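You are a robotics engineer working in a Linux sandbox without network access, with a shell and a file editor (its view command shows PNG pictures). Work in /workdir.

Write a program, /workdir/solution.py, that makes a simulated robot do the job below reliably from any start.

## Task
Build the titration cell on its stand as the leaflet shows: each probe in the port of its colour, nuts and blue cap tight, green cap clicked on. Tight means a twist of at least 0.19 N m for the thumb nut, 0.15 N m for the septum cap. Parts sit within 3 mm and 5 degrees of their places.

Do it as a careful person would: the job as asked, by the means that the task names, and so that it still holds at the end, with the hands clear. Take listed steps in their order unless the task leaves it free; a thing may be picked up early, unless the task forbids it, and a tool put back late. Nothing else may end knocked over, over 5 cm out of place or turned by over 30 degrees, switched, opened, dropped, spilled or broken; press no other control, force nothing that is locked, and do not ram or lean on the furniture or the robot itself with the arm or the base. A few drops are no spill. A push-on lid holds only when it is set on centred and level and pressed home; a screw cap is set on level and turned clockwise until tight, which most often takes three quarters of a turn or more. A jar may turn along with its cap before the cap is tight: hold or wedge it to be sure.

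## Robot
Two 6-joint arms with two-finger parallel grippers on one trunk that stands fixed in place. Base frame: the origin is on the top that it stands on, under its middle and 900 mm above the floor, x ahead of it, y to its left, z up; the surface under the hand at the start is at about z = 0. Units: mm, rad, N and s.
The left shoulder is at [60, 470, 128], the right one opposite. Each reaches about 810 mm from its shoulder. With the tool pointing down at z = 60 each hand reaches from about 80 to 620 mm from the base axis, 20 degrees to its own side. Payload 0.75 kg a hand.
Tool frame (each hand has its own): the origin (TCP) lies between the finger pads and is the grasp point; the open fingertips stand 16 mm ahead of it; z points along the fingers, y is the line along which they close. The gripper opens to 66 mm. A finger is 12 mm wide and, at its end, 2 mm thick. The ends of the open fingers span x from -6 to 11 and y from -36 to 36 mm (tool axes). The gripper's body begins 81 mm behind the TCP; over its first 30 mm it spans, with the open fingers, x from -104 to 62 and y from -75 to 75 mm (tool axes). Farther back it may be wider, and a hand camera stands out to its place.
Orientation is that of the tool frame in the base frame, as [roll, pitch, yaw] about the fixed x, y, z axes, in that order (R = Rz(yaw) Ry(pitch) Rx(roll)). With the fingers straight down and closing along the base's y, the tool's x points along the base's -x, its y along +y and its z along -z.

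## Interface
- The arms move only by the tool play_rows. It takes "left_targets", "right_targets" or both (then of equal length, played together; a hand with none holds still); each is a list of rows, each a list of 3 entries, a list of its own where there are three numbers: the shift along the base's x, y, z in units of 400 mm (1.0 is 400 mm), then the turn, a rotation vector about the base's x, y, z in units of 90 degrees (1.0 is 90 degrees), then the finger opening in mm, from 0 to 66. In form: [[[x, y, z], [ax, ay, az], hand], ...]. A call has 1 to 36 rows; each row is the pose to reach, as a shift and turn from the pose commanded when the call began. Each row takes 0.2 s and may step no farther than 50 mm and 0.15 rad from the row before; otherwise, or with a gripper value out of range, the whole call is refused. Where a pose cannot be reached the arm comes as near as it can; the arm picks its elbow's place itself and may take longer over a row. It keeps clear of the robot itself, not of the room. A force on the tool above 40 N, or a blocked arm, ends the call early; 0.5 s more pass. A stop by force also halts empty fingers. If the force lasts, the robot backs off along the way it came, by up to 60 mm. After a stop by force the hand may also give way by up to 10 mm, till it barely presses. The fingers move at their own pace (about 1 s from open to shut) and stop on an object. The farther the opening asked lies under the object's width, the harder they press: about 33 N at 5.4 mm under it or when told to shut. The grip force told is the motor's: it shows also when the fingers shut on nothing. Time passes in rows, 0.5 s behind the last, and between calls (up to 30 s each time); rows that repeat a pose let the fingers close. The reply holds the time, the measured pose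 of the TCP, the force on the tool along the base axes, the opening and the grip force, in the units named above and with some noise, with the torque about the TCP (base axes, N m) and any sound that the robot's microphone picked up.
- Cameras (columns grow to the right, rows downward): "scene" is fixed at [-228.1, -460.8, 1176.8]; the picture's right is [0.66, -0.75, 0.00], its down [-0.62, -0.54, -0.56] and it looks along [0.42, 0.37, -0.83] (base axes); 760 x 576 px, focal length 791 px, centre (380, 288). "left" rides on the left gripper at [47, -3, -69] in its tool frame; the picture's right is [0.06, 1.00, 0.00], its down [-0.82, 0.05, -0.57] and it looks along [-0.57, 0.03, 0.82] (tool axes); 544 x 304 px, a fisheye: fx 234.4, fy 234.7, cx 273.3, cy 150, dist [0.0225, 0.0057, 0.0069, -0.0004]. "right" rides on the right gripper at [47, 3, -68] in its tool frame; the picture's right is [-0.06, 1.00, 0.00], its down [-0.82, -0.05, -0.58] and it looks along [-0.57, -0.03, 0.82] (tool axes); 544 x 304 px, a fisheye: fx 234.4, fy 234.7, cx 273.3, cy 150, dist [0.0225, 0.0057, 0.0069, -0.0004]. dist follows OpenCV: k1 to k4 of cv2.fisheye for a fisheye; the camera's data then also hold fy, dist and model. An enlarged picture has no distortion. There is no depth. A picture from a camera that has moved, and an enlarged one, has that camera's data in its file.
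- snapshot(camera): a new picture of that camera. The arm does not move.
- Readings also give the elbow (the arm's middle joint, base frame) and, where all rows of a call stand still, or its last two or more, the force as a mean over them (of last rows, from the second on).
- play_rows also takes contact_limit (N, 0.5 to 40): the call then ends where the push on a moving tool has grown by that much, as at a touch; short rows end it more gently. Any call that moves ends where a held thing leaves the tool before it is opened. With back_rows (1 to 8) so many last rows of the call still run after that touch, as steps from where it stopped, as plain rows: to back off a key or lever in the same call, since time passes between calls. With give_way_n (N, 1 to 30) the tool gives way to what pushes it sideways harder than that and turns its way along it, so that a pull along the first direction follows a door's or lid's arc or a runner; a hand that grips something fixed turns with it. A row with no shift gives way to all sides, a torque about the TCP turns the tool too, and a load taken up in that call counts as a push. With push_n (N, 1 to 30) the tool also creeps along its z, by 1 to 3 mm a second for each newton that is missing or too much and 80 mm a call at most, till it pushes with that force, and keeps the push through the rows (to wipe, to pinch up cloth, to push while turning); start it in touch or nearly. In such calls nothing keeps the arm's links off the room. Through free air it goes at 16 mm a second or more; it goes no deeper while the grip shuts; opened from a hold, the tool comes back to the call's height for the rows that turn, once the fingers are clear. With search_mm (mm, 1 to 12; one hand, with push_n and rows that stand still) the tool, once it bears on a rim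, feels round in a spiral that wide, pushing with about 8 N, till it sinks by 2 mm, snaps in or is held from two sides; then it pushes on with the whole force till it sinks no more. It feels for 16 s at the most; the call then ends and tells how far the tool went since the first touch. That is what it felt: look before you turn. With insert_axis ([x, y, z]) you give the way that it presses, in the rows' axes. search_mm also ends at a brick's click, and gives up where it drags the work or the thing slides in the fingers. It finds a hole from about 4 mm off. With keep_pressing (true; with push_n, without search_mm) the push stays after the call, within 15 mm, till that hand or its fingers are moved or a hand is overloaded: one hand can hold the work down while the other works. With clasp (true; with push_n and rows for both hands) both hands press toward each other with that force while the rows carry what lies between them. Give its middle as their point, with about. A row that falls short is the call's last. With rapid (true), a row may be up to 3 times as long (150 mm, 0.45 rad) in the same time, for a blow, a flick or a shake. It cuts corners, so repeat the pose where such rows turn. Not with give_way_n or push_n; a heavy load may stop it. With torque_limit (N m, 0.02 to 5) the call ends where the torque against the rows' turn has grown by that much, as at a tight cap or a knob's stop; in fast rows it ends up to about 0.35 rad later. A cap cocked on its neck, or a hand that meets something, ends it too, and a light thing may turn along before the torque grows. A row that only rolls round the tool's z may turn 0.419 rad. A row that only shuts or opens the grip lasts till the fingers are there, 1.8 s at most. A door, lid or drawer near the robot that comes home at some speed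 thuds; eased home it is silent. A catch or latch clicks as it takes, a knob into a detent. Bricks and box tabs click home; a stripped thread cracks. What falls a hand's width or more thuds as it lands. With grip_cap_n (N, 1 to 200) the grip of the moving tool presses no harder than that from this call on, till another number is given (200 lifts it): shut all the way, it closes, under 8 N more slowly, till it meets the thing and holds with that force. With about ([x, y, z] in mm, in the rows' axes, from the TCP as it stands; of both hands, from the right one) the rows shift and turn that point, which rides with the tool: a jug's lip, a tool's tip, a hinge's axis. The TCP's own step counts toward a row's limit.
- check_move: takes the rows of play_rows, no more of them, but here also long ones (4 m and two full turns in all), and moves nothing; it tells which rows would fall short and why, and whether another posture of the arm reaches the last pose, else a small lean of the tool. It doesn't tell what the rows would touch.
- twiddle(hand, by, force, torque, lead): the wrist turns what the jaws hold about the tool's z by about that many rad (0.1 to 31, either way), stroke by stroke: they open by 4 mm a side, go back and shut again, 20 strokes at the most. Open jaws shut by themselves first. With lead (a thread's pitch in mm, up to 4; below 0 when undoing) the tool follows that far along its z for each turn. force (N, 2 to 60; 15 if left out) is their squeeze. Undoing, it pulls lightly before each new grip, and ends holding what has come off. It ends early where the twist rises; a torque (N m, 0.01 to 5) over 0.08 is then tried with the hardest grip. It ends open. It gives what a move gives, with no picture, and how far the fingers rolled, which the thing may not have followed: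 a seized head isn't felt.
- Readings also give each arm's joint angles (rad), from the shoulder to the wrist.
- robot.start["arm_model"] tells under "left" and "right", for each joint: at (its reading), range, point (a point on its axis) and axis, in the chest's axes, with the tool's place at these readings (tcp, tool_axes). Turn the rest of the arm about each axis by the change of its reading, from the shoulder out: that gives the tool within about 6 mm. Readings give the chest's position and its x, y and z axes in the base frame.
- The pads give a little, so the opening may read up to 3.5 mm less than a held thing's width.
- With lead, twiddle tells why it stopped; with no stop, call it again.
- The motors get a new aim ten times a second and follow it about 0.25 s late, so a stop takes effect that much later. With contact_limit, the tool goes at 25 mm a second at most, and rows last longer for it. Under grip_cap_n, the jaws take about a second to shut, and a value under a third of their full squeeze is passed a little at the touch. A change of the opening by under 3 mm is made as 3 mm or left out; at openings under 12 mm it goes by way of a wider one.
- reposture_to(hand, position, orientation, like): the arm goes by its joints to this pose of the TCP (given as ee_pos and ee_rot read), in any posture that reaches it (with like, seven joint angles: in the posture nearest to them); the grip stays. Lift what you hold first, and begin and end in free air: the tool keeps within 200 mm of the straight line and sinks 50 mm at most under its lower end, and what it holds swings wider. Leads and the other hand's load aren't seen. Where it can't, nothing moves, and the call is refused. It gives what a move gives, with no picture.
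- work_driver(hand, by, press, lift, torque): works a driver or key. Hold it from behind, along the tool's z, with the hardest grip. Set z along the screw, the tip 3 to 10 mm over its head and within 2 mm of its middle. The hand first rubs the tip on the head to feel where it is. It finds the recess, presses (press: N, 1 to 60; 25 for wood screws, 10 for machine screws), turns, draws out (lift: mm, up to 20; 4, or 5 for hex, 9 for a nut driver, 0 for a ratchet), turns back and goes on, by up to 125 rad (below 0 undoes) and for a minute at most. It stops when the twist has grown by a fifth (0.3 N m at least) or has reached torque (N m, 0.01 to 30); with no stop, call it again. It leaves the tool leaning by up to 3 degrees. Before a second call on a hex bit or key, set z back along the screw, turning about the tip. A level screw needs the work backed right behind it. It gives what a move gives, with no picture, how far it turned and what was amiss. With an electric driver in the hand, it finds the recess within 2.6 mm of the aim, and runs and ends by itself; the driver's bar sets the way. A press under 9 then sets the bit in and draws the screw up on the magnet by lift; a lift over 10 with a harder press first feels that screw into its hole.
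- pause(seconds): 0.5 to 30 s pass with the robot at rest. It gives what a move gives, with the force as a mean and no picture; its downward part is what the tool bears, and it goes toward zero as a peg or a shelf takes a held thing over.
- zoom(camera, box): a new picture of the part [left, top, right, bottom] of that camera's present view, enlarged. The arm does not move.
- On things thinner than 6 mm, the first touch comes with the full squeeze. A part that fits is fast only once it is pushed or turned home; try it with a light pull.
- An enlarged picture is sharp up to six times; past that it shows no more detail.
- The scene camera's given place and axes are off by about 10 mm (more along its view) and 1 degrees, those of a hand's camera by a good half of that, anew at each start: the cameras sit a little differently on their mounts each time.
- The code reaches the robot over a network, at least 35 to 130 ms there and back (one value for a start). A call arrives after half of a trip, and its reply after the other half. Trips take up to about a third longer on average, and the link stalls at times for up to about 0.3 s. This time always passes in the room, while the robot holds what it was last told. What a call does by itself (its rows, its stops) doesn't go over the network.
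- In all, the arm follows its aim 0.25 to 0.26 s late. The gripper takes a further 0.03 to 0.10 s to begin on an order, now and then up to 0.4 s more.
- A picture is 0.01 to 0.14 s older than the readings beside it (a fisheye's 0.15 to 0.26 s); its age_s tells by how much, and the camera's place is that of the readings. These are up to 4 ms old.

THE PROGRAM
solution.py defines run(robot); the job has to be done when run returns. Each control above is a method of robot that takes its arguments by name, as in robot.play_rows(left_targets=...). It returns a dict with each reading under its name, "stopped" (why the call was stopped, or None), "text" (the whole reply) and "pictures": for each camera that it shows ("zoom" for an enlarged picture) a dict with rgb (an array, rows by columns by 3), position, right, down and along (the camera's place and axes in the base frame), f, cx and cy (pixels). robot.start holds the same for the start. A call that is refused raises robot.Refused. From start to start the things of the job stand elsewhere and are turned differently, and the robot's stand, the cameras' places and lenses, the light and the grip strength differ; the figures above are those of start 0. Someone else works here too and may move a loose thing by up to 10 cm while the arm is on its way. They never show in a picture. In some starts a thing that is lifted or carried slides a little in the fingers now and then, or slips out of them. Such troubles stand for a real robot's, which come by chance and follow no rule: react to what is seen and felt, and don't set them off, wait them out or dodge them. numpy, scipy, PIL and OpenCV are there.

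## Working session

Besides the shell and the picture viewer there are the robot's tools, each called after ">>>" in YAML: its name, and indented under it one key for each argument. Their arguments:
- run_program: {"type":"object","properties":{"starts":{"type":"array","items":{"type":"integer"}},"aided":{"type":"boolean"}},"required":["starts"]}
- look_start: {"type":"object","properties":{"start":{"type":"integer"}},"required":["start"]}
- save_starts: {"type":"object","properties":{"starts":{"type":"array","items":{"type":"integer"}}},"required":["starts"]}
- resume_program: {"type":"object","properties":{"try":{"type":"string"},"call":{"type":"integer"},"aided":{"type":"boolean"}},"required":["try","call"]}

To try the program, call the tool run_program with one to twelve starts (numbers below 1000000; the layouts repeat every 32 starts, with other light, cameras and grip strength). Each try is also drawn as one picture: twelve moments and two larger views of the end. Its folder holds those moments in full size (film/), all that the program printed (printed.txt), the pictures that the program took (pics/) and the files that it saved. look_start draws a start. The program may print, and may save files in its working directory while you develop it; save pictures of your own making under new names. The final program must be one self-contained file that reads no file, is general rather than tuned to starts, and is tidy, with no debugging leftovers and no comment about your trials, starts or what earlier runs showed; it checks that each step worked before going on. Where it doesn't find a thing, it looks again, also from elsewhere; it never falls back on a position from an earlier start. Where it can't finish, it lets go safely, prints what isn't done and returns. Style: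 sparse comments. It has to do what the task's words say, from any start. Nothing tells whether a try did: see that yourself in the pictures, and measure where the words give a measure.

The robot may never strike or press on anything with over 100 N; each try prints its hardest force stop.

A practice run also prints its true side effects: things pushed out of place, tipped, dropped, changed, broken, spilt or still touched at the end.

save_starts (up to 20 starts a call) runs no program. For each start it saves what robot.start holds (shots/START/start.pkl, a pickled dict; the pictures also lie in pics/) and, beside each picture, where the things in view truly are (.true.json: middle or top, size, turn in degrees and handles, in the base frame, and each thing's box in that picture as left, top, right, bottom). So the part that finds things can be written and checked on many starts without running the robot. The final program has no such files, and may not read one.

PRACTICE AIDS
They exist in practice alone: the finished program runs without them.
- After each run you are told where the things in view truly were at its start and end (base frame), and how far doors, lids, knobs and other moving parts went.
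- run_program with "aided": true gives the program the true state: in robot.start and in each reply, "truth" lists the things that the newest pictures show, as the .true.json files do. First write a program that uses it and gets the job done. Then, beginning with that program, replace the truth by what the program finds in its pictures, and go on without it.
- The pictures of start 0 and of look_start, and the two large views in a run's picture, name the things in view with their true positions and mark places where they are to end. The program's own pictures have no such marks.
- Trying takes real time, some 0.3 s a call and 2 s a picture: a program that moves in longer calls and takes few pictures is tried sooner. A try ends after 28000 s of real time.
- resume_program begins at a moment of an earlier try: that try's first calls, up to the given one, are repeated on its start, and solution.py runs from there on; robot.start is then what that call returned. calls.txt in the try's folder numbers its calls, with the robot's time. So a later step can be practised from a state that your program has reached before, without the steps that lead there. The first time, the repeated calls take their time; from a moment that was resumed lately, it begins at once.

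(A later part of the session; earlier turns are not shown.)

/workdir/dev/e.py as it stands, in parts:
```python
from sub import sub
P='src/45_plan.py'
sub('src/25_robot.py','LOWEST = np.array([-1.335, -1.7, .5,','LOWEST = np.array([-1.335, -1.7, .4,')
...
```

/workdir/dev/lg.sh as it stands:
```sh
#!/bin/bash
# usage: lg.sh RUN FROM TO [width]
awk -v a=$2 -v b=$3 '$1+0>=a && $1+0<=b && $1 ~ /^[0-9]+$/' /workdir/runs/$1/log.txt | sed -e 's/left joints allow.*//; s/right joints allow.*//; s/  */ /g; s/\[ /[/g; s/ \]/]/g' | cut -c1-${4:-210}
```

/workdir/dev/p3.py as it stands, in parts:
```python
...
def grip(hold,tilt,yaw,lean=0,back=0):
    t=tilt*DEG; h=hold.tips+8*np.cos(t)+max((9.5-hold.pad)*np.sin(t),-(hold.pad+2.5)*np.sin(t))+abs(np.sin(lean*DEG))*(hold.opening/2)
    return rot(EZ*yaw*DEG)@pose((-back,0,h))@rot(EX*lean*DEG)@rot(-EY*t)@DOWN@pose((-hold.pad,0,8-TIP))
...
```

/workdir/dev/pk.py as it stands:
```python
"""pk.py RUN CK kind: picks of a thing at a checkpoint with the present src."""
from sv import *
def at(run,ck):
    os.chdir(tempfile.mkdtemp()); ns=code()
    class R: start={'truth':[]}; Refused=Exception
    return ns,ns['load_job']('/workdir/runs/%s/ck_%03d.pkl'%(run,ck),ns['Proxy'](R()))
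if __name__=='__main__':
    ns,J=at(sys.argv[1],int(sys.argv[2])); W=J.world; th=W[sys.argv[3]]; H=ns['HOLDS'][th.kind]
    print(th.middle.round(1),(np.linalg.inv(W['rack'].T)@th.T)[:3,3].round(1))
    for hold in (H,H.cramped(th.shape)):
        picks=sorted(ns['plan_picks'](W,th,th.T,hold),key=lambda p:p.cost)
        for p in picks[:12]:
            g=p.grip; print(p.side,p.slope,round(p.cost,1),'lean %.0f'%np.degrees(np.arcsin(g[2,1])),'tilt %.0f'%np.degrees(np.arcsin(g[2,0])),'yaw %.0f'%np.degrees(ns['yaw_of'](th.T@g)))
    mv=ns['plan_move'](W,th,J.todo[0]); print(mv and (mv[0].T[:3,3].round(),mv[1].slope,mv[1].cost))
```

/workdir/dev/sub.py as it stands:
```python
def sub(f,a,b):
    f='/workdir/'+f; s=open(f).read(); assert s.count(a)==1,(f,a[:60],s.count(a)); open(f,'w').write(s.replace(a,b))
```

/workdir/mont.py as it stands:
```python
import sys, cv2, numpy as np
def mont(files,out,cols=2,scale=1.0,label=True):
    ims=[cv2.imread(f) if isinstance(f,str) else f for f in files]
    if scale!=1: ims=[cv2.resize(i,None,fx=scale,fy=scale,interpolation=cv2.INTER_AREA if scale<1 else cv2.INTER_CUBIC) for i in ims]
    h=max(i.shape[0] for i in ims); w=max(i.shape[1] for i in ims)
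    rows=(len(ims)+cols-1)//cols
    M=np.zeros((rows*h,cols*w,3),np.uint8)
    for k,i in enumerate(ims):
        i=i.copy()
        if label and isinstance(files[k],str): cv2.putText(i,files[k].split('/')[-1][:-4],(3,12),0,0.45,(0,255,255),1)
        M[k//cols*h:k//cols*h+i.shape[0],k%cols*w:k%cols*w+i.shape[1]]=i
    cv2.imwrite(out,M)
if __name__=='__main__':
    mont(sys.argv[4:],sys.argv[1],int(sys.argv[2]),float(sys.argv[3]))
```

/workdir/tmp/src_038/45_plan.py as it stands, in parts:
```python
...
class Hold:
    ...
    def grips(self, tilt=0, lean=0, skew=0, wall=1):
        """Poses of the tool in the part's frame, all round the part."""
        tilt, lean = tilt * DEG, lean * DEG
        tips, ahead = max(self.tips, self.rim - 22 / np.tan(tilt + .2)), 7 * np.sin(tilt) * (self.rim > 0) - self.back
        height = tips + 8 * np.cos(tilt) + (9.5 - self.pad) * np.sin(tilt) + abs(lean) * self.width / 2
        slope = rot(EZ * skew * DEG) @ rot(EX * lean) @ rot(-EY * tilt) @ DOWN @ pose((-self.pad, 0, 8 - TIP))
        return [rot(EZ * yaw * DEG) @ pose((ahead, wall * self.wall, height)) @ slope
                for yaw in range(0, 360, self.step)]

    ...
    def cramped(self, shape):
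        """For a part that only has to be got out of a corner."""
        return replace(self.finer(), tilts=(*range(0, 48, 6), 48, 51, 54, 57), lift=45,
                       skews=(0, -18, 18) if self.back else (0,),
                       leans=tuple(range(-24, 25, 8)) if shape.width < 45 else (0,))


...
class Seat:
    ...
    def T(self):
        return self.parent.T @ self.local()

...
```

```bash
cd /workdir/dev; python - <<'E'
from sub import sub
sub('src/45_plan.py','''        tips, ahead = max(self.tips, self.rim - 22 / np.tan(tilt + .2)), 7 * np.sin(tilt) * (self.rim > 0) - self.back
        height = tips + 8 * np.cos(tilt) + (9.5 - self.pad) * np.sin(tilt) + abs(lean) * self.width / 2
''','''        tips = max(self.tips, 3 + abs(lean) * self.width / 2, self.rim - 22 / np.tan(tilt + .2))
        ahead = 7 * np.sin(tilt) * (self.rim > 0) - self.back
        height = tips + 8 * np.cos(tilt) + (9.5 - self.pad) * np.sin(tilt)
''')
E
cat > pk2.py <<'E'
from pk import *
import time
ns,J=at(sys.argv[1],int(sys.argv[2])); W=J.world; th=W[sys.argv[3]]; H=ns['HOLDS'][th.kind]; rep=ns['replace']
C=H.cramped(th.shape)
for name,hold in (('base',C),('fine',rep(C,leans=tuple(range(-24,25,4)),step=5)),('lift30',rep(C,lift=30)),('care0',rep(C,care=0)),('care.1 lift30',rep(C,care=.1,lift=30))):
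    t=time.time(); picks=sorted(ns['plan_picks'](W,th,th.T,hold),key=lambda p:p.cost)
    print(name,round(time.time()-t),[(p.side[0],p.slope,round(float(p.cost)),'lean %.0f'%np.degrees(np.arcsin(p.grip[2,1])),'yaw %.0f'%np.degrees(ns['yaw_of'](th.T@p.grip))) for p in picks[:6]])
E
python pk2.py 038_start99 650 septum &  python pk2.py 037_start67 572 septum; wait; cat ../src/25_robot.py
```

```text
base 2 [('l', 96.0, 124, 'lean -24', 'yaw 114')]
fine 7 [('l', 52.0, 82, 'lean -20', 'yaw 139'), ('l', 66.0, 93, 'lean -24', 'yaw 132'), ('l', 96.0, 124, 'lean -24', 'yaw 114')]
lift30 2 [('l', 96.0, 123, 'lean -24', 'yaw 114'), ('l', 90.0, 131, 'lean -24', 'yaw 110')]
care0 2 [('l', 32.0, 56, 'lean -16', 'yaw 180'), ('l', 60.0, 80, 'lean -24', 'yaw 145'), ('l', 66.0, 85, 'lean -24', 'yaw 137'), ('l', 72.0, 87, 'lean -24', 'yaw 130'), ('l', 96.0, 114, 'lean -24', 'yaw 114'), ('l', 83.0, 118, 'lean -16', 'yaw 99')]
care.1 lift30 2 [('l', 32.0, 54, 'lean -16', 'yaw 180'), ('l', 44.0, 69, 'lean -16', 'yaw 133'), ('l', 60.0, 79, 'lean -24', 'yaw 145'), ('l', 66.0, 86, 'lean -24', 'yaw 137'), ('l', 72.0, 89, 'lean -24', 'yaw 130'), ('l', 96.0, 115, 'lean -24', 'yaw 114')]
base 2 [('l', 32.0, 63, 'lean -16', 'yaw -180'), ('l', 60.0, 89, 'lean -24', 'yaw 145'), ('l', 72.0, 96, 'lean -24', 'yaw 130'), ('l', 96.0, 127, 'lean -24', 'yaw 114')]
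fine 7 [('l', 32.0, 63, 'lean -16', 'yaw -180'), ('l', 52.0, 81, 'lean -20', 'yaw 139'), ('l', 60.0, 89, 'lean -24', 'yaw 145'), ('l', 66.0, 90, 'lean -24', 'yaw 133'), ('l', 72.0, 96, 'lean -24', 'yaw 130'), ('l', 96.0, 127, 'lean -24', 'yaw 114')]
lift30 2 [('l', 32.0, 58, 'lean -16', 'yaw -180'), ('l', 44.0, 75, 'lean -16', 'yaw 133'), ('l', 60.0, 87, 'lean -24', 'yaw 145'), ('l', 72.0, 95, 'lean -24', 'yaw 130'), ('l', 96.0, 126, 'lean -24', 'yaw 114'), ('l', 90.0, 130, 'lean -24', 'yaw 110')]
care0 2 [('l', 32.0, 53, 'lean -16', 'yaw -180'), ('l', 44.0, 79, 'lean -16', 'yaw 133'), ('l', 60.0, 79, 'lean -24', 'yaw 145'), ('l', 66.0, 83, 'lean -24', 'yaw 138'), ('l', 72.0, 86, 'lean -24', 'yaw 130'), ('l', 96.0, 115, 'lean -24', 'yaw 114')]
care.1 lift30 2 [('l', 32.0, 51, 'lean -16', 'yaw -180'), ('l', 44.0, 69, 'lean -16', 'yaw 133'), ('l', 60.0, 79, 'lean -24', 'yaw 145'), ('l', 66.0, 84, 'lean -24', 'yaw 138'), ('l', 72.0, 87, 'lean -24', 'yaw 130'), ('l', 96.0, 117, 'lean -24', 'yaw 114')]
# ---------------------------------------------------------------- the robot's build

SIDES = {"left": 1, "right": -1}
SIGNS = {"left": np.array([-1, 1, 1, -1, 1, -1]), "right": np.ones(6)}
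AXES = np.array([EZ, EY, EY, EZ, EY, EZ])
LINKS = np.array([(0, 0, 0), (0, 0, 0), (59.55, 0, 300), (0, 0, 200), (0, 0, 100), (0, 0, 199.8)])
# The joints' range for the left arm. The robot's body limits the waist; a straight wrist is singular.
LOWEST = np.array([-1.335, -1.7, .4, -2.5, .2, -2.95])
HIGHEST = np.array([1.13, 1.19, 3.0, 2.5, 2.1, 2.95])
SPARE = np.array([.025, .1, .2, .1, .14, .15])
DOWN = np.diag([-1.0, 1, -1, 1])
TIP = 16.0


def shoulder(side):
    return np.array([60.0, 470.0 * SIDES[side], 128.0])


def chain(side, q):
    frames, T = [], pose(shoulder(side))
    for link, axis, angle in zip(LINKS, AXES, q):
        T = T @ pose(link, axis * angle)
        frames.append(T)
    return np.array(frames)


def joint_twists(frames, about=np.zeros(3)):
    axes = (frames[:, :3, :3] @ AXES[:, :, None])[..., 0]
    return np.vstack([axes.T, cross(axes, about - frames[:, :3, 3]).T])


def gravity_load(frames):
    """The torque (N m) that the arm's own weight puts on each joint."""
    load = np.zeros(6)
    for link, at, newtons in ((1, (20, 0, 200), 8), (2, (0, 0, 150), 6), (5, (-8, 0, -130), 9)):
        load[:link + 1] -= joint_twists(frames, carry(frames[link], at))[5, :link + 1] * newtons / 1000
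    return load


def solve_joints(side, T):
    """Joint angles with the elbow up, or None out of reach."""
    x, y, z = carry(T, [0, 0, -LINKS[5, 2]]) - shoulder(side)
    upper, fore, crook = norm(LINKS[2]), 300.0, np.arctan2(LINKS[2, 0], LINKS[2, 2])
    bend = (x * x + y * y + z * z - upper ** 2 - fore ** 2) / (2 * upper * fore)
    if abs(bend) >= 1:
        return None
    bend, waist = np.arccos(bend), np.arctan2(y, x)
    lean = np.arctan2(np.hypot(x, y), z) - np.arctan2(fore * np.sin(bend), upper + fore * np.cos(bend))
    R = (rot(EZ * waist) @ rot(EY * (lean + bend)))[:3, :3].T @ T[:3, :3]
    twist, pitch = np.arctan2(R[1, 2], R[0, 2]), np.arccos(np.clip(R[2, 2], -1, 1))
    roll = yaw_of((rot(EZ * twist) @ rot(EY * pitch))[:3, :3].T @ R)
    return np.array([waist, lean - crook, bend + crook, twist, pitch, roll])


def pose_miss(T, goal):
    """Turn and shift from T to goal, in the base's axes."""
    return np.concatenate([log(goal @ inv(T))[:3], goal[:3, 3] - T[:3, 3]])


def follow(side, q, goal, part=np.eye(4), any_yaw=False):
    """Joint angles near q that bring part, a pose in the tool frame, to goal."""
    scale = np.array([200, 200, 0 if any_yaw else 200, 1, 1, 1])
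    for _ in range(3):
        frames = chain(side, q)
        T = frames[-1] @ part
        miss = pose_miss(T, goal)
        if any_yaw:
            miss[:3] = swing(T[:3, 2], goal[:3, 2])
        J = joint_twists(frames, T[:3, 3]) * scale[:, None]
        q = q + np.linalg.solve(J.T @ J + np.eye(6) * 9, J.T @ (miss * scale))
    return q


def reach(side, place):
    return norm((place - shoulder(side))[..., :2], axis=-1)


def joint_travel(a, b):
    """About how far (mm) any part of the arm goes between two postures."""
    turn = b - a
    return norm(turn * (550, 450, 330, 200, 150, 110))


def posture(side, radius, bearing, z, tilt=0.0, roll=0.0):
    """Joint angles for a tool that leans outward from the shoulder by tilt."""
    place = shoulder(side) * (1, 1, 0) + polar(radius, bearing, z)
    return solve_joints(side, pose(place, EZ * bearing) @ rot(-EY * tilt) @ DOWN @ rot(EZ * roll))


def finger(width, side, back=-30):
    """A finger from its tip back to z = back."""
    tip = np.array([(x, y, TIP) for x in (-1.5, 8.6) for y in (-.12, 1.08)])
    root = np.array([(x, y, -30) for x in (-18.2, 18.4) for y in (4.6, 19.8)])
    corners = np.vstack([tip, tip + (root - tip) * (TIP - back) / (TIP + 30)])
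    return (corners + EY * width / 2) * (1, side, 1)


def fingertips(width):
    return Shape([Solid(finger(width, side), BLACK) for side in (1, -1)], trim=lambda p: p[:, 2] > -22)


@cache
def finger_shapes(width):
    roots = [block((-22, 22), side * (width / 2 + np.array([7, 27])), (-76, -50)) for side in (1, -1)]
    return Shape([Solid(finger(width, side, -52)) for side in (1, -1)] + roots)


def strut(a, b, radius):
    a, b = np.array(a, float), np.array(b, float)
    ends = np.vstack([circle(radius, z, n=8) for z in (0, norm(b - a))])
    return Solid(carry(pose(a, swing(EZ, b - a)), ends))


def slab(outline, half):
    return Solid([(x, y, z) for x, z in outline for y in (-half, half)])


# The fingers' rail, the wrist, the motor with the box behind it, and the fisheye on its stalk.
HAND = Shape([slab([(-18, -75), (18, -75), (24, -97), (-28, -97)], 75), drum(41, -205, -131, 1),
              slab([(30, -96), (-38, -84), (-105, -93), (-115, -117), (-75, -135), (12, -131)], 23),
              slab([(17, -82), (17, -89), (50, -92), (62, -82), (52, -71)], 12)])
FOREARM = Shape([block((-28, 28), (-48, 48), (-30, 70)), block((-25, 25), (-34, 34), (70, 315))])
UPPER_ARM = Shape([block((-30, 30), (-55, 55), (-25, 60)), block((-20, 20), (-25, 25), (60, 270)),
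                   block((-20, 85), (-42, 42), (270, 325))])
FOOT = Shape([lathe([(112, 0), (112, 22), (72, 45), (66, 180)], at=(8, 0)),
              block((-205, -60), (-48, 48), (0, 45))])
MAST = Shape([drum(48, 0, 75, 1, at=(8, 0)), strut((8, 0, 60), (-153, 5, 568), 26),
              strut((-153, 5, 568), (-105, 10, 690), 45), block((-160, -40), (-85, 95), (650, 740))])
```

```bash
cd /workdir; bash dev/lg.sh 038_start83 109 140 200; python mont.py tmp/m.png 3 .8 $(ls runs/038_start83/ov/* | awk -F'[/.]' '$4>=110 && $4<=135')
```

```text
109 # s f2337 rack100/0!(10) nut100/0 nut63/0 stan70/3
109 glass true [241. -35. 79.] tilt0 z[38.0, 120.0] est-true [-2. -0.5 -1.] | stand e [-2.7 -0.7 0.5]
109 ended [(True, False), (False, False)] [0.33 0.4 -7.99 -0.08 -1.02 -0.62]
109 STEP cross real 358 cpu 46
109 PICK cross right slope 9* [506. -253. 6.]
110 . play l 23 t232 p [441.7 437.5 309.7] F [7.3 -0.7 4.7] Mz -0.04 q-0.46 w 11.30 0.10 
111 . play l 23 t238 p [185.8 684.1 316.1] F [2.7 4.3 2.7] Mz 0.01 q0.01 w 11.30 0.10 
112 . play r 36 t245 p [505.6 -245.5 67.6] F [1.4 1. 3.1] Mz 0.00 q2.53 w 22.60 0.00 
113 # r f680 fing90/3 cros98/1
113 cross true [506. -255. 6.] tilt0 z[0.0, 12.0] est-true [-0.5 1.4 -0.3] | stand e [-2.9 -0.8 0.5]
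114 . play r 5 t247 p [501.9 -248.5 36.3] F [0.2 0.3 2.4] Mz -0.03 q2.53 w 22.60 0.00 
115 # r f662 fing92/1 cros99/0
115 cross true [506. -255. 6.] tilt0 z[0.0, 12.0] est-true [-0.5 1.4 -0.3] | stand e [-2.9 -0.7 0.5]
116 . play r 4 t249 p [507. -245.8 28.8] F [-6.7 -4. 10.1] Mz -0.01 q2.54 w 22.40 0.10 
117 . play r 4 t250 p [508.3 -245.2 28.3] F [0.4 -0.9 15.2] Mz -0.05 q2.54 w 22.60 0.20 
118 . play r 4 t251 p [508. -245.1 28.3] F [-0.2 -1.2 15.6] Mz 0.00 q2.53 w 23.10 0.90 
119 . play r 4 t253 p [508.1 -245.1 28.2] F [3.7 1.4 19.4] Mz 0.05 q2.53 w 22.80 0.50 
119 trouble the hand does not get to its place
119 PICK cross right slope 15* [505. -254. 6.]
120 . play r 8 t256 p [502.8 -246.4 53.7] F [0.1 -0.5 -3.5] Mz -0.02 q2.53 w 22.60 0.00 
121 . play r 6 t258 p [499.5 -245.3 58.3] F [-7. -4. -0.6] Mz 0.01 q2.57 w 22.60 0.10 
122 # r f672 fing90/1 cros99/0
122 cross true [505. -255. 6.] tilt0 z[0.0, 12.0] est-true [0.4 1.4 -0.3] | stand e [-2.9 -0.8 0.5]
123 . play r 4 t259 p [499.6 -244.9 31.4] F [-2. -0.9 1.6] Mz 0.00 q2.58 w 22.60 0.00 
124 # r f635 fing89/1 cros98/0
124 cross true [505. -255. 6.] tilt0 z[0.0, 12.0] est-true [0.4 1.3 -0.3] | stand e [-3. -0.8 0.5]
125 . play r 4 t261 p [504.8 -243.3 28.2] F [-1. 0.3 18.5] Mz -0.02 q2.58 w 22.00 0.00 
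126 . play r 3 t262 p [505.2 -243.2 28.1] F [-2.9 -0.4 19.2] Mz -0.07 q2.58 w 21.80 0.00 
127 . play r 3 t263 p [505.2 -243.2 28.1] F [-2.8 -0.8 20.1] Mz -0.01 q2.58 w 22.20 0.10 
128 . play r 3 t264 p [505.3 -243.1 28.1] F [-0.3 1.2 22.4] Mz -0.01 q2.58 w 22.40 0.00 
128 trouble the hand does not get to its place
128 PICK cross right slope 12* [505. -254. 6.]
129 . play r 8 t268 p [502.3 -244.9 54.6] F [1.2 -0.3 -3.6] Mz 0.01 q2.57 w 22.60 0.00 
130 . play r 7 t270 p [502.7 -246. 57.2] F [-7.9 -3.8 -0.2] Mz -0.01 q2.31 w 22.60 0.00 
131 # r f679 fing96/1 cros99/16
131 cross true [508. -254. 6.] tilt0 z[0.0, 12.0] est-true [-2. 0.8 -0.3] | stand e [-2.6 -0.5 0.5]
132 . play r 4 t271 p [504.6 -245.7 30.8] F [1.5 0.1 3.5] Mz 0.00 q2.32 w 22.60 0.10 
133 # r f692 fing95/0 cros97/0
133 cross true [508. -254. 6.] tilt0 z[0.0, 12.0] est-true [-2. 0.8 -0.3] | stand e [-2.6 -0.5 0.5]
134 . play r 4 t273 p [507. -244. 17.9] F [-3.4 -2.6 2.2] Mz -0.04 q2.33 w 22.80 0.80 
135 . play r 3 t274 p [506. -244.3 18.1] F [9.6 5. 0.5] Mz -0.01 q2.33 w 22.40 0.10 
136 . play r 2 t275 p [506. -244.3 18.1] F [-1.7 -1. 1.5] Mz 0.06 q2.33 w 22.60 0.00 
137 . play r 1 t276 p [505.6 -244. 18.1] F [-1.4 -0.5 2.4] Mz 0.00 q2.33 w 9.00 24.10 
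137 PLACE cross [308. -272. 4.]
138 . play r 9 t278 p [504.8 -244.5 59.6] F [0.9 0. -4.3] Mz 0.01 q2.31 w 9.00 23.40 
139 # s f714 rack98/0 head99/0 elec98/0 drai100/0 dosi95/0 dryi77/0 blue100/0 gree100/0 nut100/0 nut85/0 sept100/0 stan61/0
139 cross true [505. -255. 48.] tilt0 z[42.0, 54.0] est-true [0.1 0.9 -0.7] inhand [-0.2 0.2 -0. 0.8 -0.5 1.8] | stand e [-2.5 -0.5 0.5]
140 . play r 31 t285 p [331.8 -278.1 139.5] F [4.6 3.1 0.] Mz 0.02 q0.69 w 9.00 24.10 
```

View /workdir/tmp/m.png

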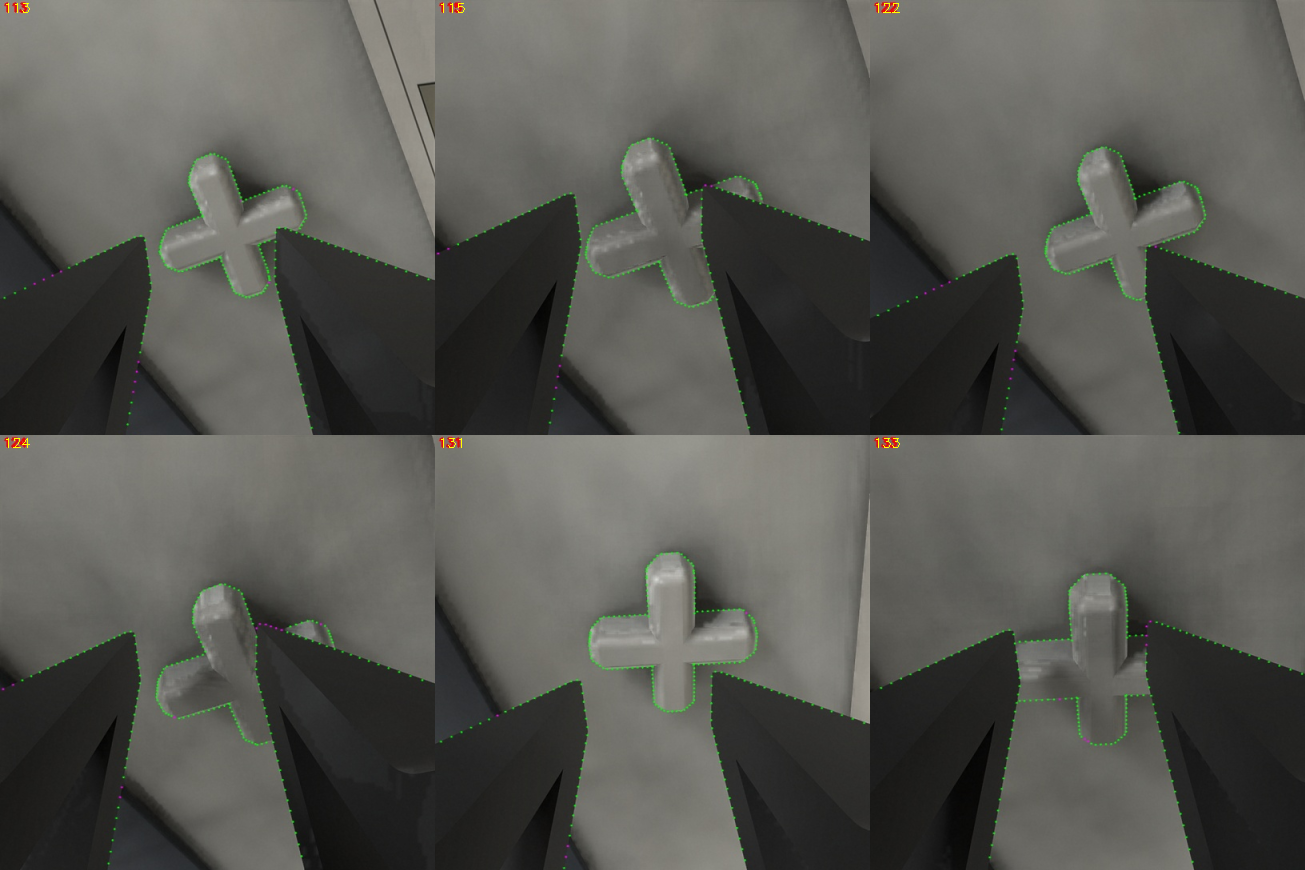

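```bash
cd /workdir; bash dev/lg.sh 038_start74 645 744 210 | grep -v "\. play" ; ls runs/038_start74/ov | awk -F. '$1>=660 && $1<=744' | tr '\n' ' '
```

```text
645 # s f3588 head100/0!(7) nut86/0 stan94/0!(9)
645 drying tube true [291. -61. 166.] tilt0 z[126.0, 206.0] est-true [-3.6 -1.5 0.3] | stand e [-2.9 -1.1 1.]
645 ended [(True, False), (False, False)] [-0.08 0.36 15.03 0.05 -0.58 0.34]
645 STEP drain tube real 1739 cpu 67
645 PICK drain tube right slope 0 [401. -237. 63.]
647 # r f725 fing100/0 rack97/7 drai100/1
647 drain tube true [405. -234. 63.] tilt0 z[8.0, 118.0] est-true [-4.3 -3.3 -0.3] | stand e [-2.9 -1.1 1.]
649 # r f733 fing99/0 rack92/2 drai100/1
649 drain tube true [405. -234. 63.] tilt0 z[8.0, 118.0] est-true [-4.3 -3.3 -0.3] | stand e [-2.9 -1.1 1.]
652 PLACE drain tube [257.82 -113.91 72.93]
654 # s f791 rack98/0 head76/0 elec75/0 dosi88/4 dryi64/0 blue94/0 gree100/0 nut84/0 nut77/1 nut89/0 stan80/0
654 drain tube true [405. -233. 144.] tilt0 z[89.0, 199.0] est-true [-4.1 -3.6 -0.2] inhand [0.1 0.1 0.1 0.7 0.1 0.5] | stand e [-2.9 -1.1 1.]
656 # r f556 head96/0 elec66/0 drai86/1 dosi57/2 blue91/0 nut86/0 nut73/0 stan81/1
656 drain tube true [260. -114. 221.] tilt0 z[166.0, 276.0] est-true [-3.8 -1.3 0.8] inhand [0.5 0.4 0.1 -0.2 0.1 0.6] | stand e [-2.8 -1. 1.]
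658 # s f2463 head100/0!(7) nut88/0 stan88/0
658 drain tube true [262. -113. 203.] tilt0 z[147.0, 258.0] est-true [-3.4 -0.9 0.2] inhand [0.5 0.4 0.1 -0.2 0.1 0.6] | stand e [-2.9 -1. 1.]
659 # r f555 head94/0 elec60/0 drai86/0 dosi55/0 blue82/0 nut85/0 nut71/0 stan74/0
659 drain tube true [262. -113. 202.] tilt0 z[147.0, 258.0] est-true [-3.4 -1.5 1.1] inhand [0.7 0.5 0.1 -0.3 0.2 0.7] | stand e [-2.8 -1. 1.]
662 entered 0.86
663 seated 0.72
667 # r f618 fing94/2 head92/0 elec69/0 drai53/0!(100) dosi51/0!(100) dryi74/0 blue97/0 nut85/0 nut75/0 stan90/0
667 drain tube true [262. -113. 128.] tilt0 z[73.0, 183.0] est-true [-4.2 -0.9 -0.1] | stand e [-2.8 -1. 1.]
668 # s f3351 head100/0!(8) nut88/0 stan77/0
668 drain tube true [262. -113. 128.] tilt0 z[73.0, 183.0] est-true [-4.2 -0.9 -0.1] | stand e [-2.8 -1. 1.]
669 # r f618 fing94/2 head91/0 elec68/0 drai40/1!(100) dosi55/0 dryi73/0 blue95/0 nut88/0 nut73/0 stan93/0
669 drain tube true [262. -113. 128.] tilt0 z[73.0, 183.0] est-true [-4.2 -0.9 -0.1] | stand e [-2.8 -1. 1.]
670 # s f3351 head100/0!(8) nut88/0 stan76/0
670 drain tube true [262. -113. 128.] tilt0 z[73.0, 183.0] est-true [-4.2 -0.9 -0.1] | stand e [-2.8 -1. 1.]
671 # r f618 fing93/2 head92/0 elec69/0 drai58/15 dosi57/0 dryi74/0 blue92/0 nut86/0 nut71/0 stan83/0
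671 drain tube true [262. -113. 128.] tilt0 z[73.0, 183.0] est-true [-8.1 -2. 2.9] | stand e [-2.8 -1. 1.]
672 # s f3278 head99/0!(8) nut90/0 stan79/1
672 drain tube true [262. -113. 128.] tilt0 z[73.0, 183.0] est-true [-8.1 -2. 2.9] | stand e [-2.8 -1. 1.]
672 ended [(True, False), (False, False)] [-4.05 1.26 14.75 -0.62 -8.13 3.11]
672 PICK drain tube right slope 0 [254. -115. 131.]
674 # r f758 fing79/1 head90/0 elec56/0 drai55/0 dosi40/0!(64) dryi75/0 blue92/0 nut78/0 nut74/0 stan93/0!(14)
674 drain tube true [262. -113. 128.] tilt0 z[73.0, 183.0] est-true [-8.3 -2. 3.3] | stand e [-2.8 -1. 1.]
676 # r f778 fing68/0 head91/0 drai57/1 dryi67/0 blue96/1 nut70/1 stan81/0!(7)
676 drain tube true [262. -113. 128.] tilt0 z[73.0, 183.0] est-true [-8.3 -1.9 2.4] | stand e [-2.8 -1. 1.]
679 PLACE drain tube [257.83 -113.85 72.92]
681 # s f791 rack100/0 head96/0!(12) dosi65/0 gree100/0 nut83/0 stan78/0
681 drain tube true [261. -113. 214.] tilt2 z[159.0, 269.0] est-true [-7.3 -2.4 2.1] inhand [0.1 0.1 0. -1.4 -0.2 1.9] | stand e [-2.8 -1. 1.]
683 # r f552 head94/0 elec62/0 drai46/0!(74) dosi56/0 blue86/0 nut87/0 nut73/0 stan86/0
683 drain tube true [265. -112. 219.] tilt3 z[163.0, 274.0] est-true [-7.3 -2.4 1.7] inhand [0.1 0.1 0. -1.4 -0.2 1.9] | stand e [-2.8 -1. 1.]
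683 RECOVER drain tube True
684 # r f477 rack100/1!(14) head92/0 elec62/0 drai79/0 dosi57/0 blue91/1 nut88/0 nut77/0 stan84/0
684 drain tube true [265. -112. 219.] tilt3 z[164.0, 274.0] est-true [-3.9 -0.9 0.6] inhand [3.6 0.4 0. -1.3 6.9 1.] | stand e [-2.8 -1. 1.]
686 # s f2477 head94/0!(8) nut86/0 stan83/1
686 drain tube true [261. -113. 203.] tilt1 z[148.0, 258.0] est-true [-3.9 -1.3 1.3] inhand [3.6 0.4 0. -1.3 6.9 1.] | stand e [-2.8 -1. 1.]
687 # r f587 head96/0 elec57/0 drai77/0 dosi41/0!(67) blue85/0 nut88/0 nut69/0 stan80/0
687 drain tube true [261. -113. 203.] tilt1 z[148.0, 258.0] est-true [-4.1 -1.5 1.2] inhand [3.6 0.5 0. -1.4 6.9 1.2] | stand e [-2.8 -1. 1.]
693 entered 1.14
694 seated 1.12
698 # r f625 fing92/1 head92/0 elec67/0 drai51/0!(100) dosi51/0!(83) dryi74/0 blue92/0 nut87/0 nut77/0 stan88/0
698 drain tube true [262. -113. 128.] tilt0 z[73.0, 183.0] est-true [-4.2 -0.9 -0.] | stand e [-2.8 -1. 1.]
699 # s f3351 head100/0!(8) nut87/0 stan78/0
699 drain tube true [262. -113. 128.] tilt0 z[73.0, 183.0] est-true [-4.2 -0.9 -0.] | stand e [-2.8 -1. 1.]
700 # r f625 fing92/1 head93/0 elec67/0 drai53/3!(74) dosi46/0!(83) dryi74/0 blue94/0 nut85/0 nut78/0 stan93/0
700 drain tube true [262. -113. 128.] tilt0 z[73.0, 183.0] est-true [-4.2 -0.9 -0.] | stand e [-2.8 -1. 1.]
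701 # s f3351 head100/0!(8) nut90/0 stan78/1
701 drain tube true [262. -113. 128.] tilt0 z[73.0, 183.0] est-true [-4.2 -0.9 -0.] | stand e [-2.8 -0.9 1.]
702 # r f625 fing93/1 head92/0 elec70/0 drai60/13 dosi49/0!(83) dryi74/0 blue93/0 nut86/0 nut75/0 stan90/0
702 drain tube true [262. -113. 128.] tilt0 z[73.0, 183.0] est-true [-8. -0.8 3.2] | stand e [-2.8 -0.9 1.]
703 # s f3302 head100/0!(8) nut87/0 stan76/1
703 drain tube true [262. -113. 128.] tilt0 z[73.0, 183.0] est-true [-8. -0.8 3.2] | stand e [-2.8 -0.9 1.]
703 ended [(True, False), (False, False)] [-3.23 2.28 14.12 -2.84 -7.05 3.44]
703 PICK drain tube right slope 0 [254. -114. 131.]
705 # r f753 fing90/1 head88/0 elec64/0 drai59/0 dosi44/0!(71) dryi77/0 blue93/0 nut86/0 nut74/0 stan91/0!(14)
705 drain tube true [262. -113. 128.] tilt0 z[73.0, 183.0] est-true [-8.2 -1. 3.6] | stand e [-2.8 -0.9 1.]
707 # r f778 fing66/0 head89/0 drai54/2!(100) dosi11/0!(12) dryi70/0 blue97/0 nut69/1 stan82/1!(7)
707 drain tube true [262. -113. 128.] tilt0 z[73.0, 183.0] est-true [-8.2 -1. 3.5] | stand e [-2.8 -0.9 1.]
708 # r f478 fing73/0 rack100/1!(11) head90/0 drai66/4 dosi12/0!(12) dryi75/1 blue97/0 nut89/0 nut75/0 stan86/0
708 drain tube true [262. -113. 128.] tilt0 z[73.0, 183.0] est-true [-6.9 -4.9 2.4] | stand e [-2.8 -0.9 1.]
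711 PLACE drain tube [257.82 -113.81 72.92]
713 # s f791 rack100/0 head94/0!(8) gree100/0 nut85/0 stan80/0
713 drain tube true [262. -113. 210.] tilt1 z[155.0, 265.0] est-true [-6.5 -4.7 2.2] inhand [0.1 -0.3 -0. 0.4 0. -0.7] | stand e [-2.8 -0.9 1.]
715 # r f558 head93/0 elec66/0 drai58/5 dosi57/0 blue96/0 nut88/0 nut79/0 nut76/0!(10) stan72/1
715 drain tube true [265. -108. 219.] tilt4 z[163.0, 274.0] est-true [-5.7 -3.6 2.6] inhand [-1.2 -0.2 -0.1 -1.1 0.8 0.3] | stand e [-2.8 -0.9 1.]
717 # s f2477 head94/0!(7) nut86/0 stan82/1
717 drain tube true [263. -110. 199.] tilt5 z[144.0, 255.0] est-true [-5.2 -3.1 3.4] inhand [-1.2 -0.2 -0.1 -1.1 0.8 0.3] | stand e [-2.8 -0.9 1.]
718 # r f539 head90/2 elec64/0 drai55/1 dosi52/0!(81) blue91/0 nut86/1 nut71/0 stan89/1
718 drain tube true [263. -110. 199.] tilt5 z[144.0, 255.0] est-true [-4.9 -3.5 3.2] inhand [-1. 0.2 -0.1 -1.6 1.1 0.4] | stand e [-2.8 -0.9 1.]
722 entered 68.73
723 FEEL 68.66
724 entered 63.99
727 # s f2532 head93/0!(7) nut83/0 stan80/0
727 drain tube true [260. -112. 199.] tilt4 z[144.0, 255.0] est-true [-5.1 -1.9 -1.4] inhand [-1. 0.2 -0.1 -1.6 1.1 0.4] | stand e [-2.8 -0.9 1.]
728 # r f550 head84/0 elec54/0!(66) drai67/3 dosi45/0!(67) dryi46/0!(8) blue88/0 nut88/0 nut67/0 stan76/0
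728 drain tube true [260. -112. 199.] tilt4 z[144.0, 255.0] est-true [-4.3 -2.2 -2.2] inhand [-0.4 -0.7 -0. -0.3 2.5 -0.3] | stand e [-2.9 -0.9 1.]
734 entered 0.55
735 seated -2.19
739 # r f634 fing95/1 head90/0 elec65/0 drai52/0!(100) dosi52/0!(82) dryi76/0 blue95/0 nut88/0 nut72/0 stan87/0
739 drain tube true [261. -113. 128.] tilt0 z[73.0, 183.0] est-true [-3.2 -0.9 -0.1] | stand e [-2.9 -0.9 1.]
740 # s f3351 head100/0!(8) nut89/0 stan74/0
740 drain tube true [261. -113. 128.] tilt0 z[73.0, 183.0] est-true [-3.2 -0.8 -0.1] | stand e [-2.8 -0.9 1.]
741 # r f634 fing94/1 head90/0 elec66/0 drai51/0!(100) dosi51/0!(82) dryi77/0 blue97/0 nut88/0 nut71/0 stan87/0
741 drain tube true [261. -113. 128.] tilt0 z[73.0, 183.0] est-true [-3.2 -0.8 -0.1] | stand e [-2.8 -0.9 1.]
742 # s f3351 head100/0!(8) nut90/0 stan77/1
742 drain tube true [261. -113. 128.] tilt0 z[73.0, 183.0] est-true [-3.2 -0.8 -0.1] | stand e [-2.8 -0.8 1.]
743 # r f634 fing94/1 head90/0 elec65/0 drai52/0!(100) dosi50/0!(82) dryi76/0 blue99/0 nut89/0 nut71/0 stan81/0
743 drain tube true [261. -113. 128.] tilt0 z[73.0, 183.0] est-true [-3.2 -0.8 -0.1] | stand e [-2.8 -0.8 1.]
744 # s f3351 head100/0!(8) nut91/0 stan78/1
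744 drain tube true [261. -113. 128.] tilt0 z[73.0, 183.0] est-true [-3.2 -0.7 -0.1] | stand e [-2.8 -0.8 1.]
744 ended [(False, True), (False, False)] [0. 0. 14.86 0. 0. 0.]
744 STEP green cap real 1947 cpu 72
744 PICK green cap right slope 0 [355. -397. 13.]
667.jpg 668.jpg 669.jpg 670.jpg 671.jpg 672.jpg 674.jpg 676.jpg 681.jpg 683.jpg 684.jpg 686.jpg 687.jpg 698.jpg 699.jpg 700.jpg 701.jpg 702.jpg 703.jpg 705.jpg 707.jpg 708.jpg 713.jpg 715.jpg 717.jpg 718.jpg 727.jpg 728.jpg 739.jpg 740.jpg 741.jpg 742.jpg 743.jpg 744.jpg 
```

```bash
cd /workdir; python mont.py tmp/m.png 3 1 runs/038_start74/ov/{659,667,671,668,702,707}.jpg
```

```text
(no output)
```

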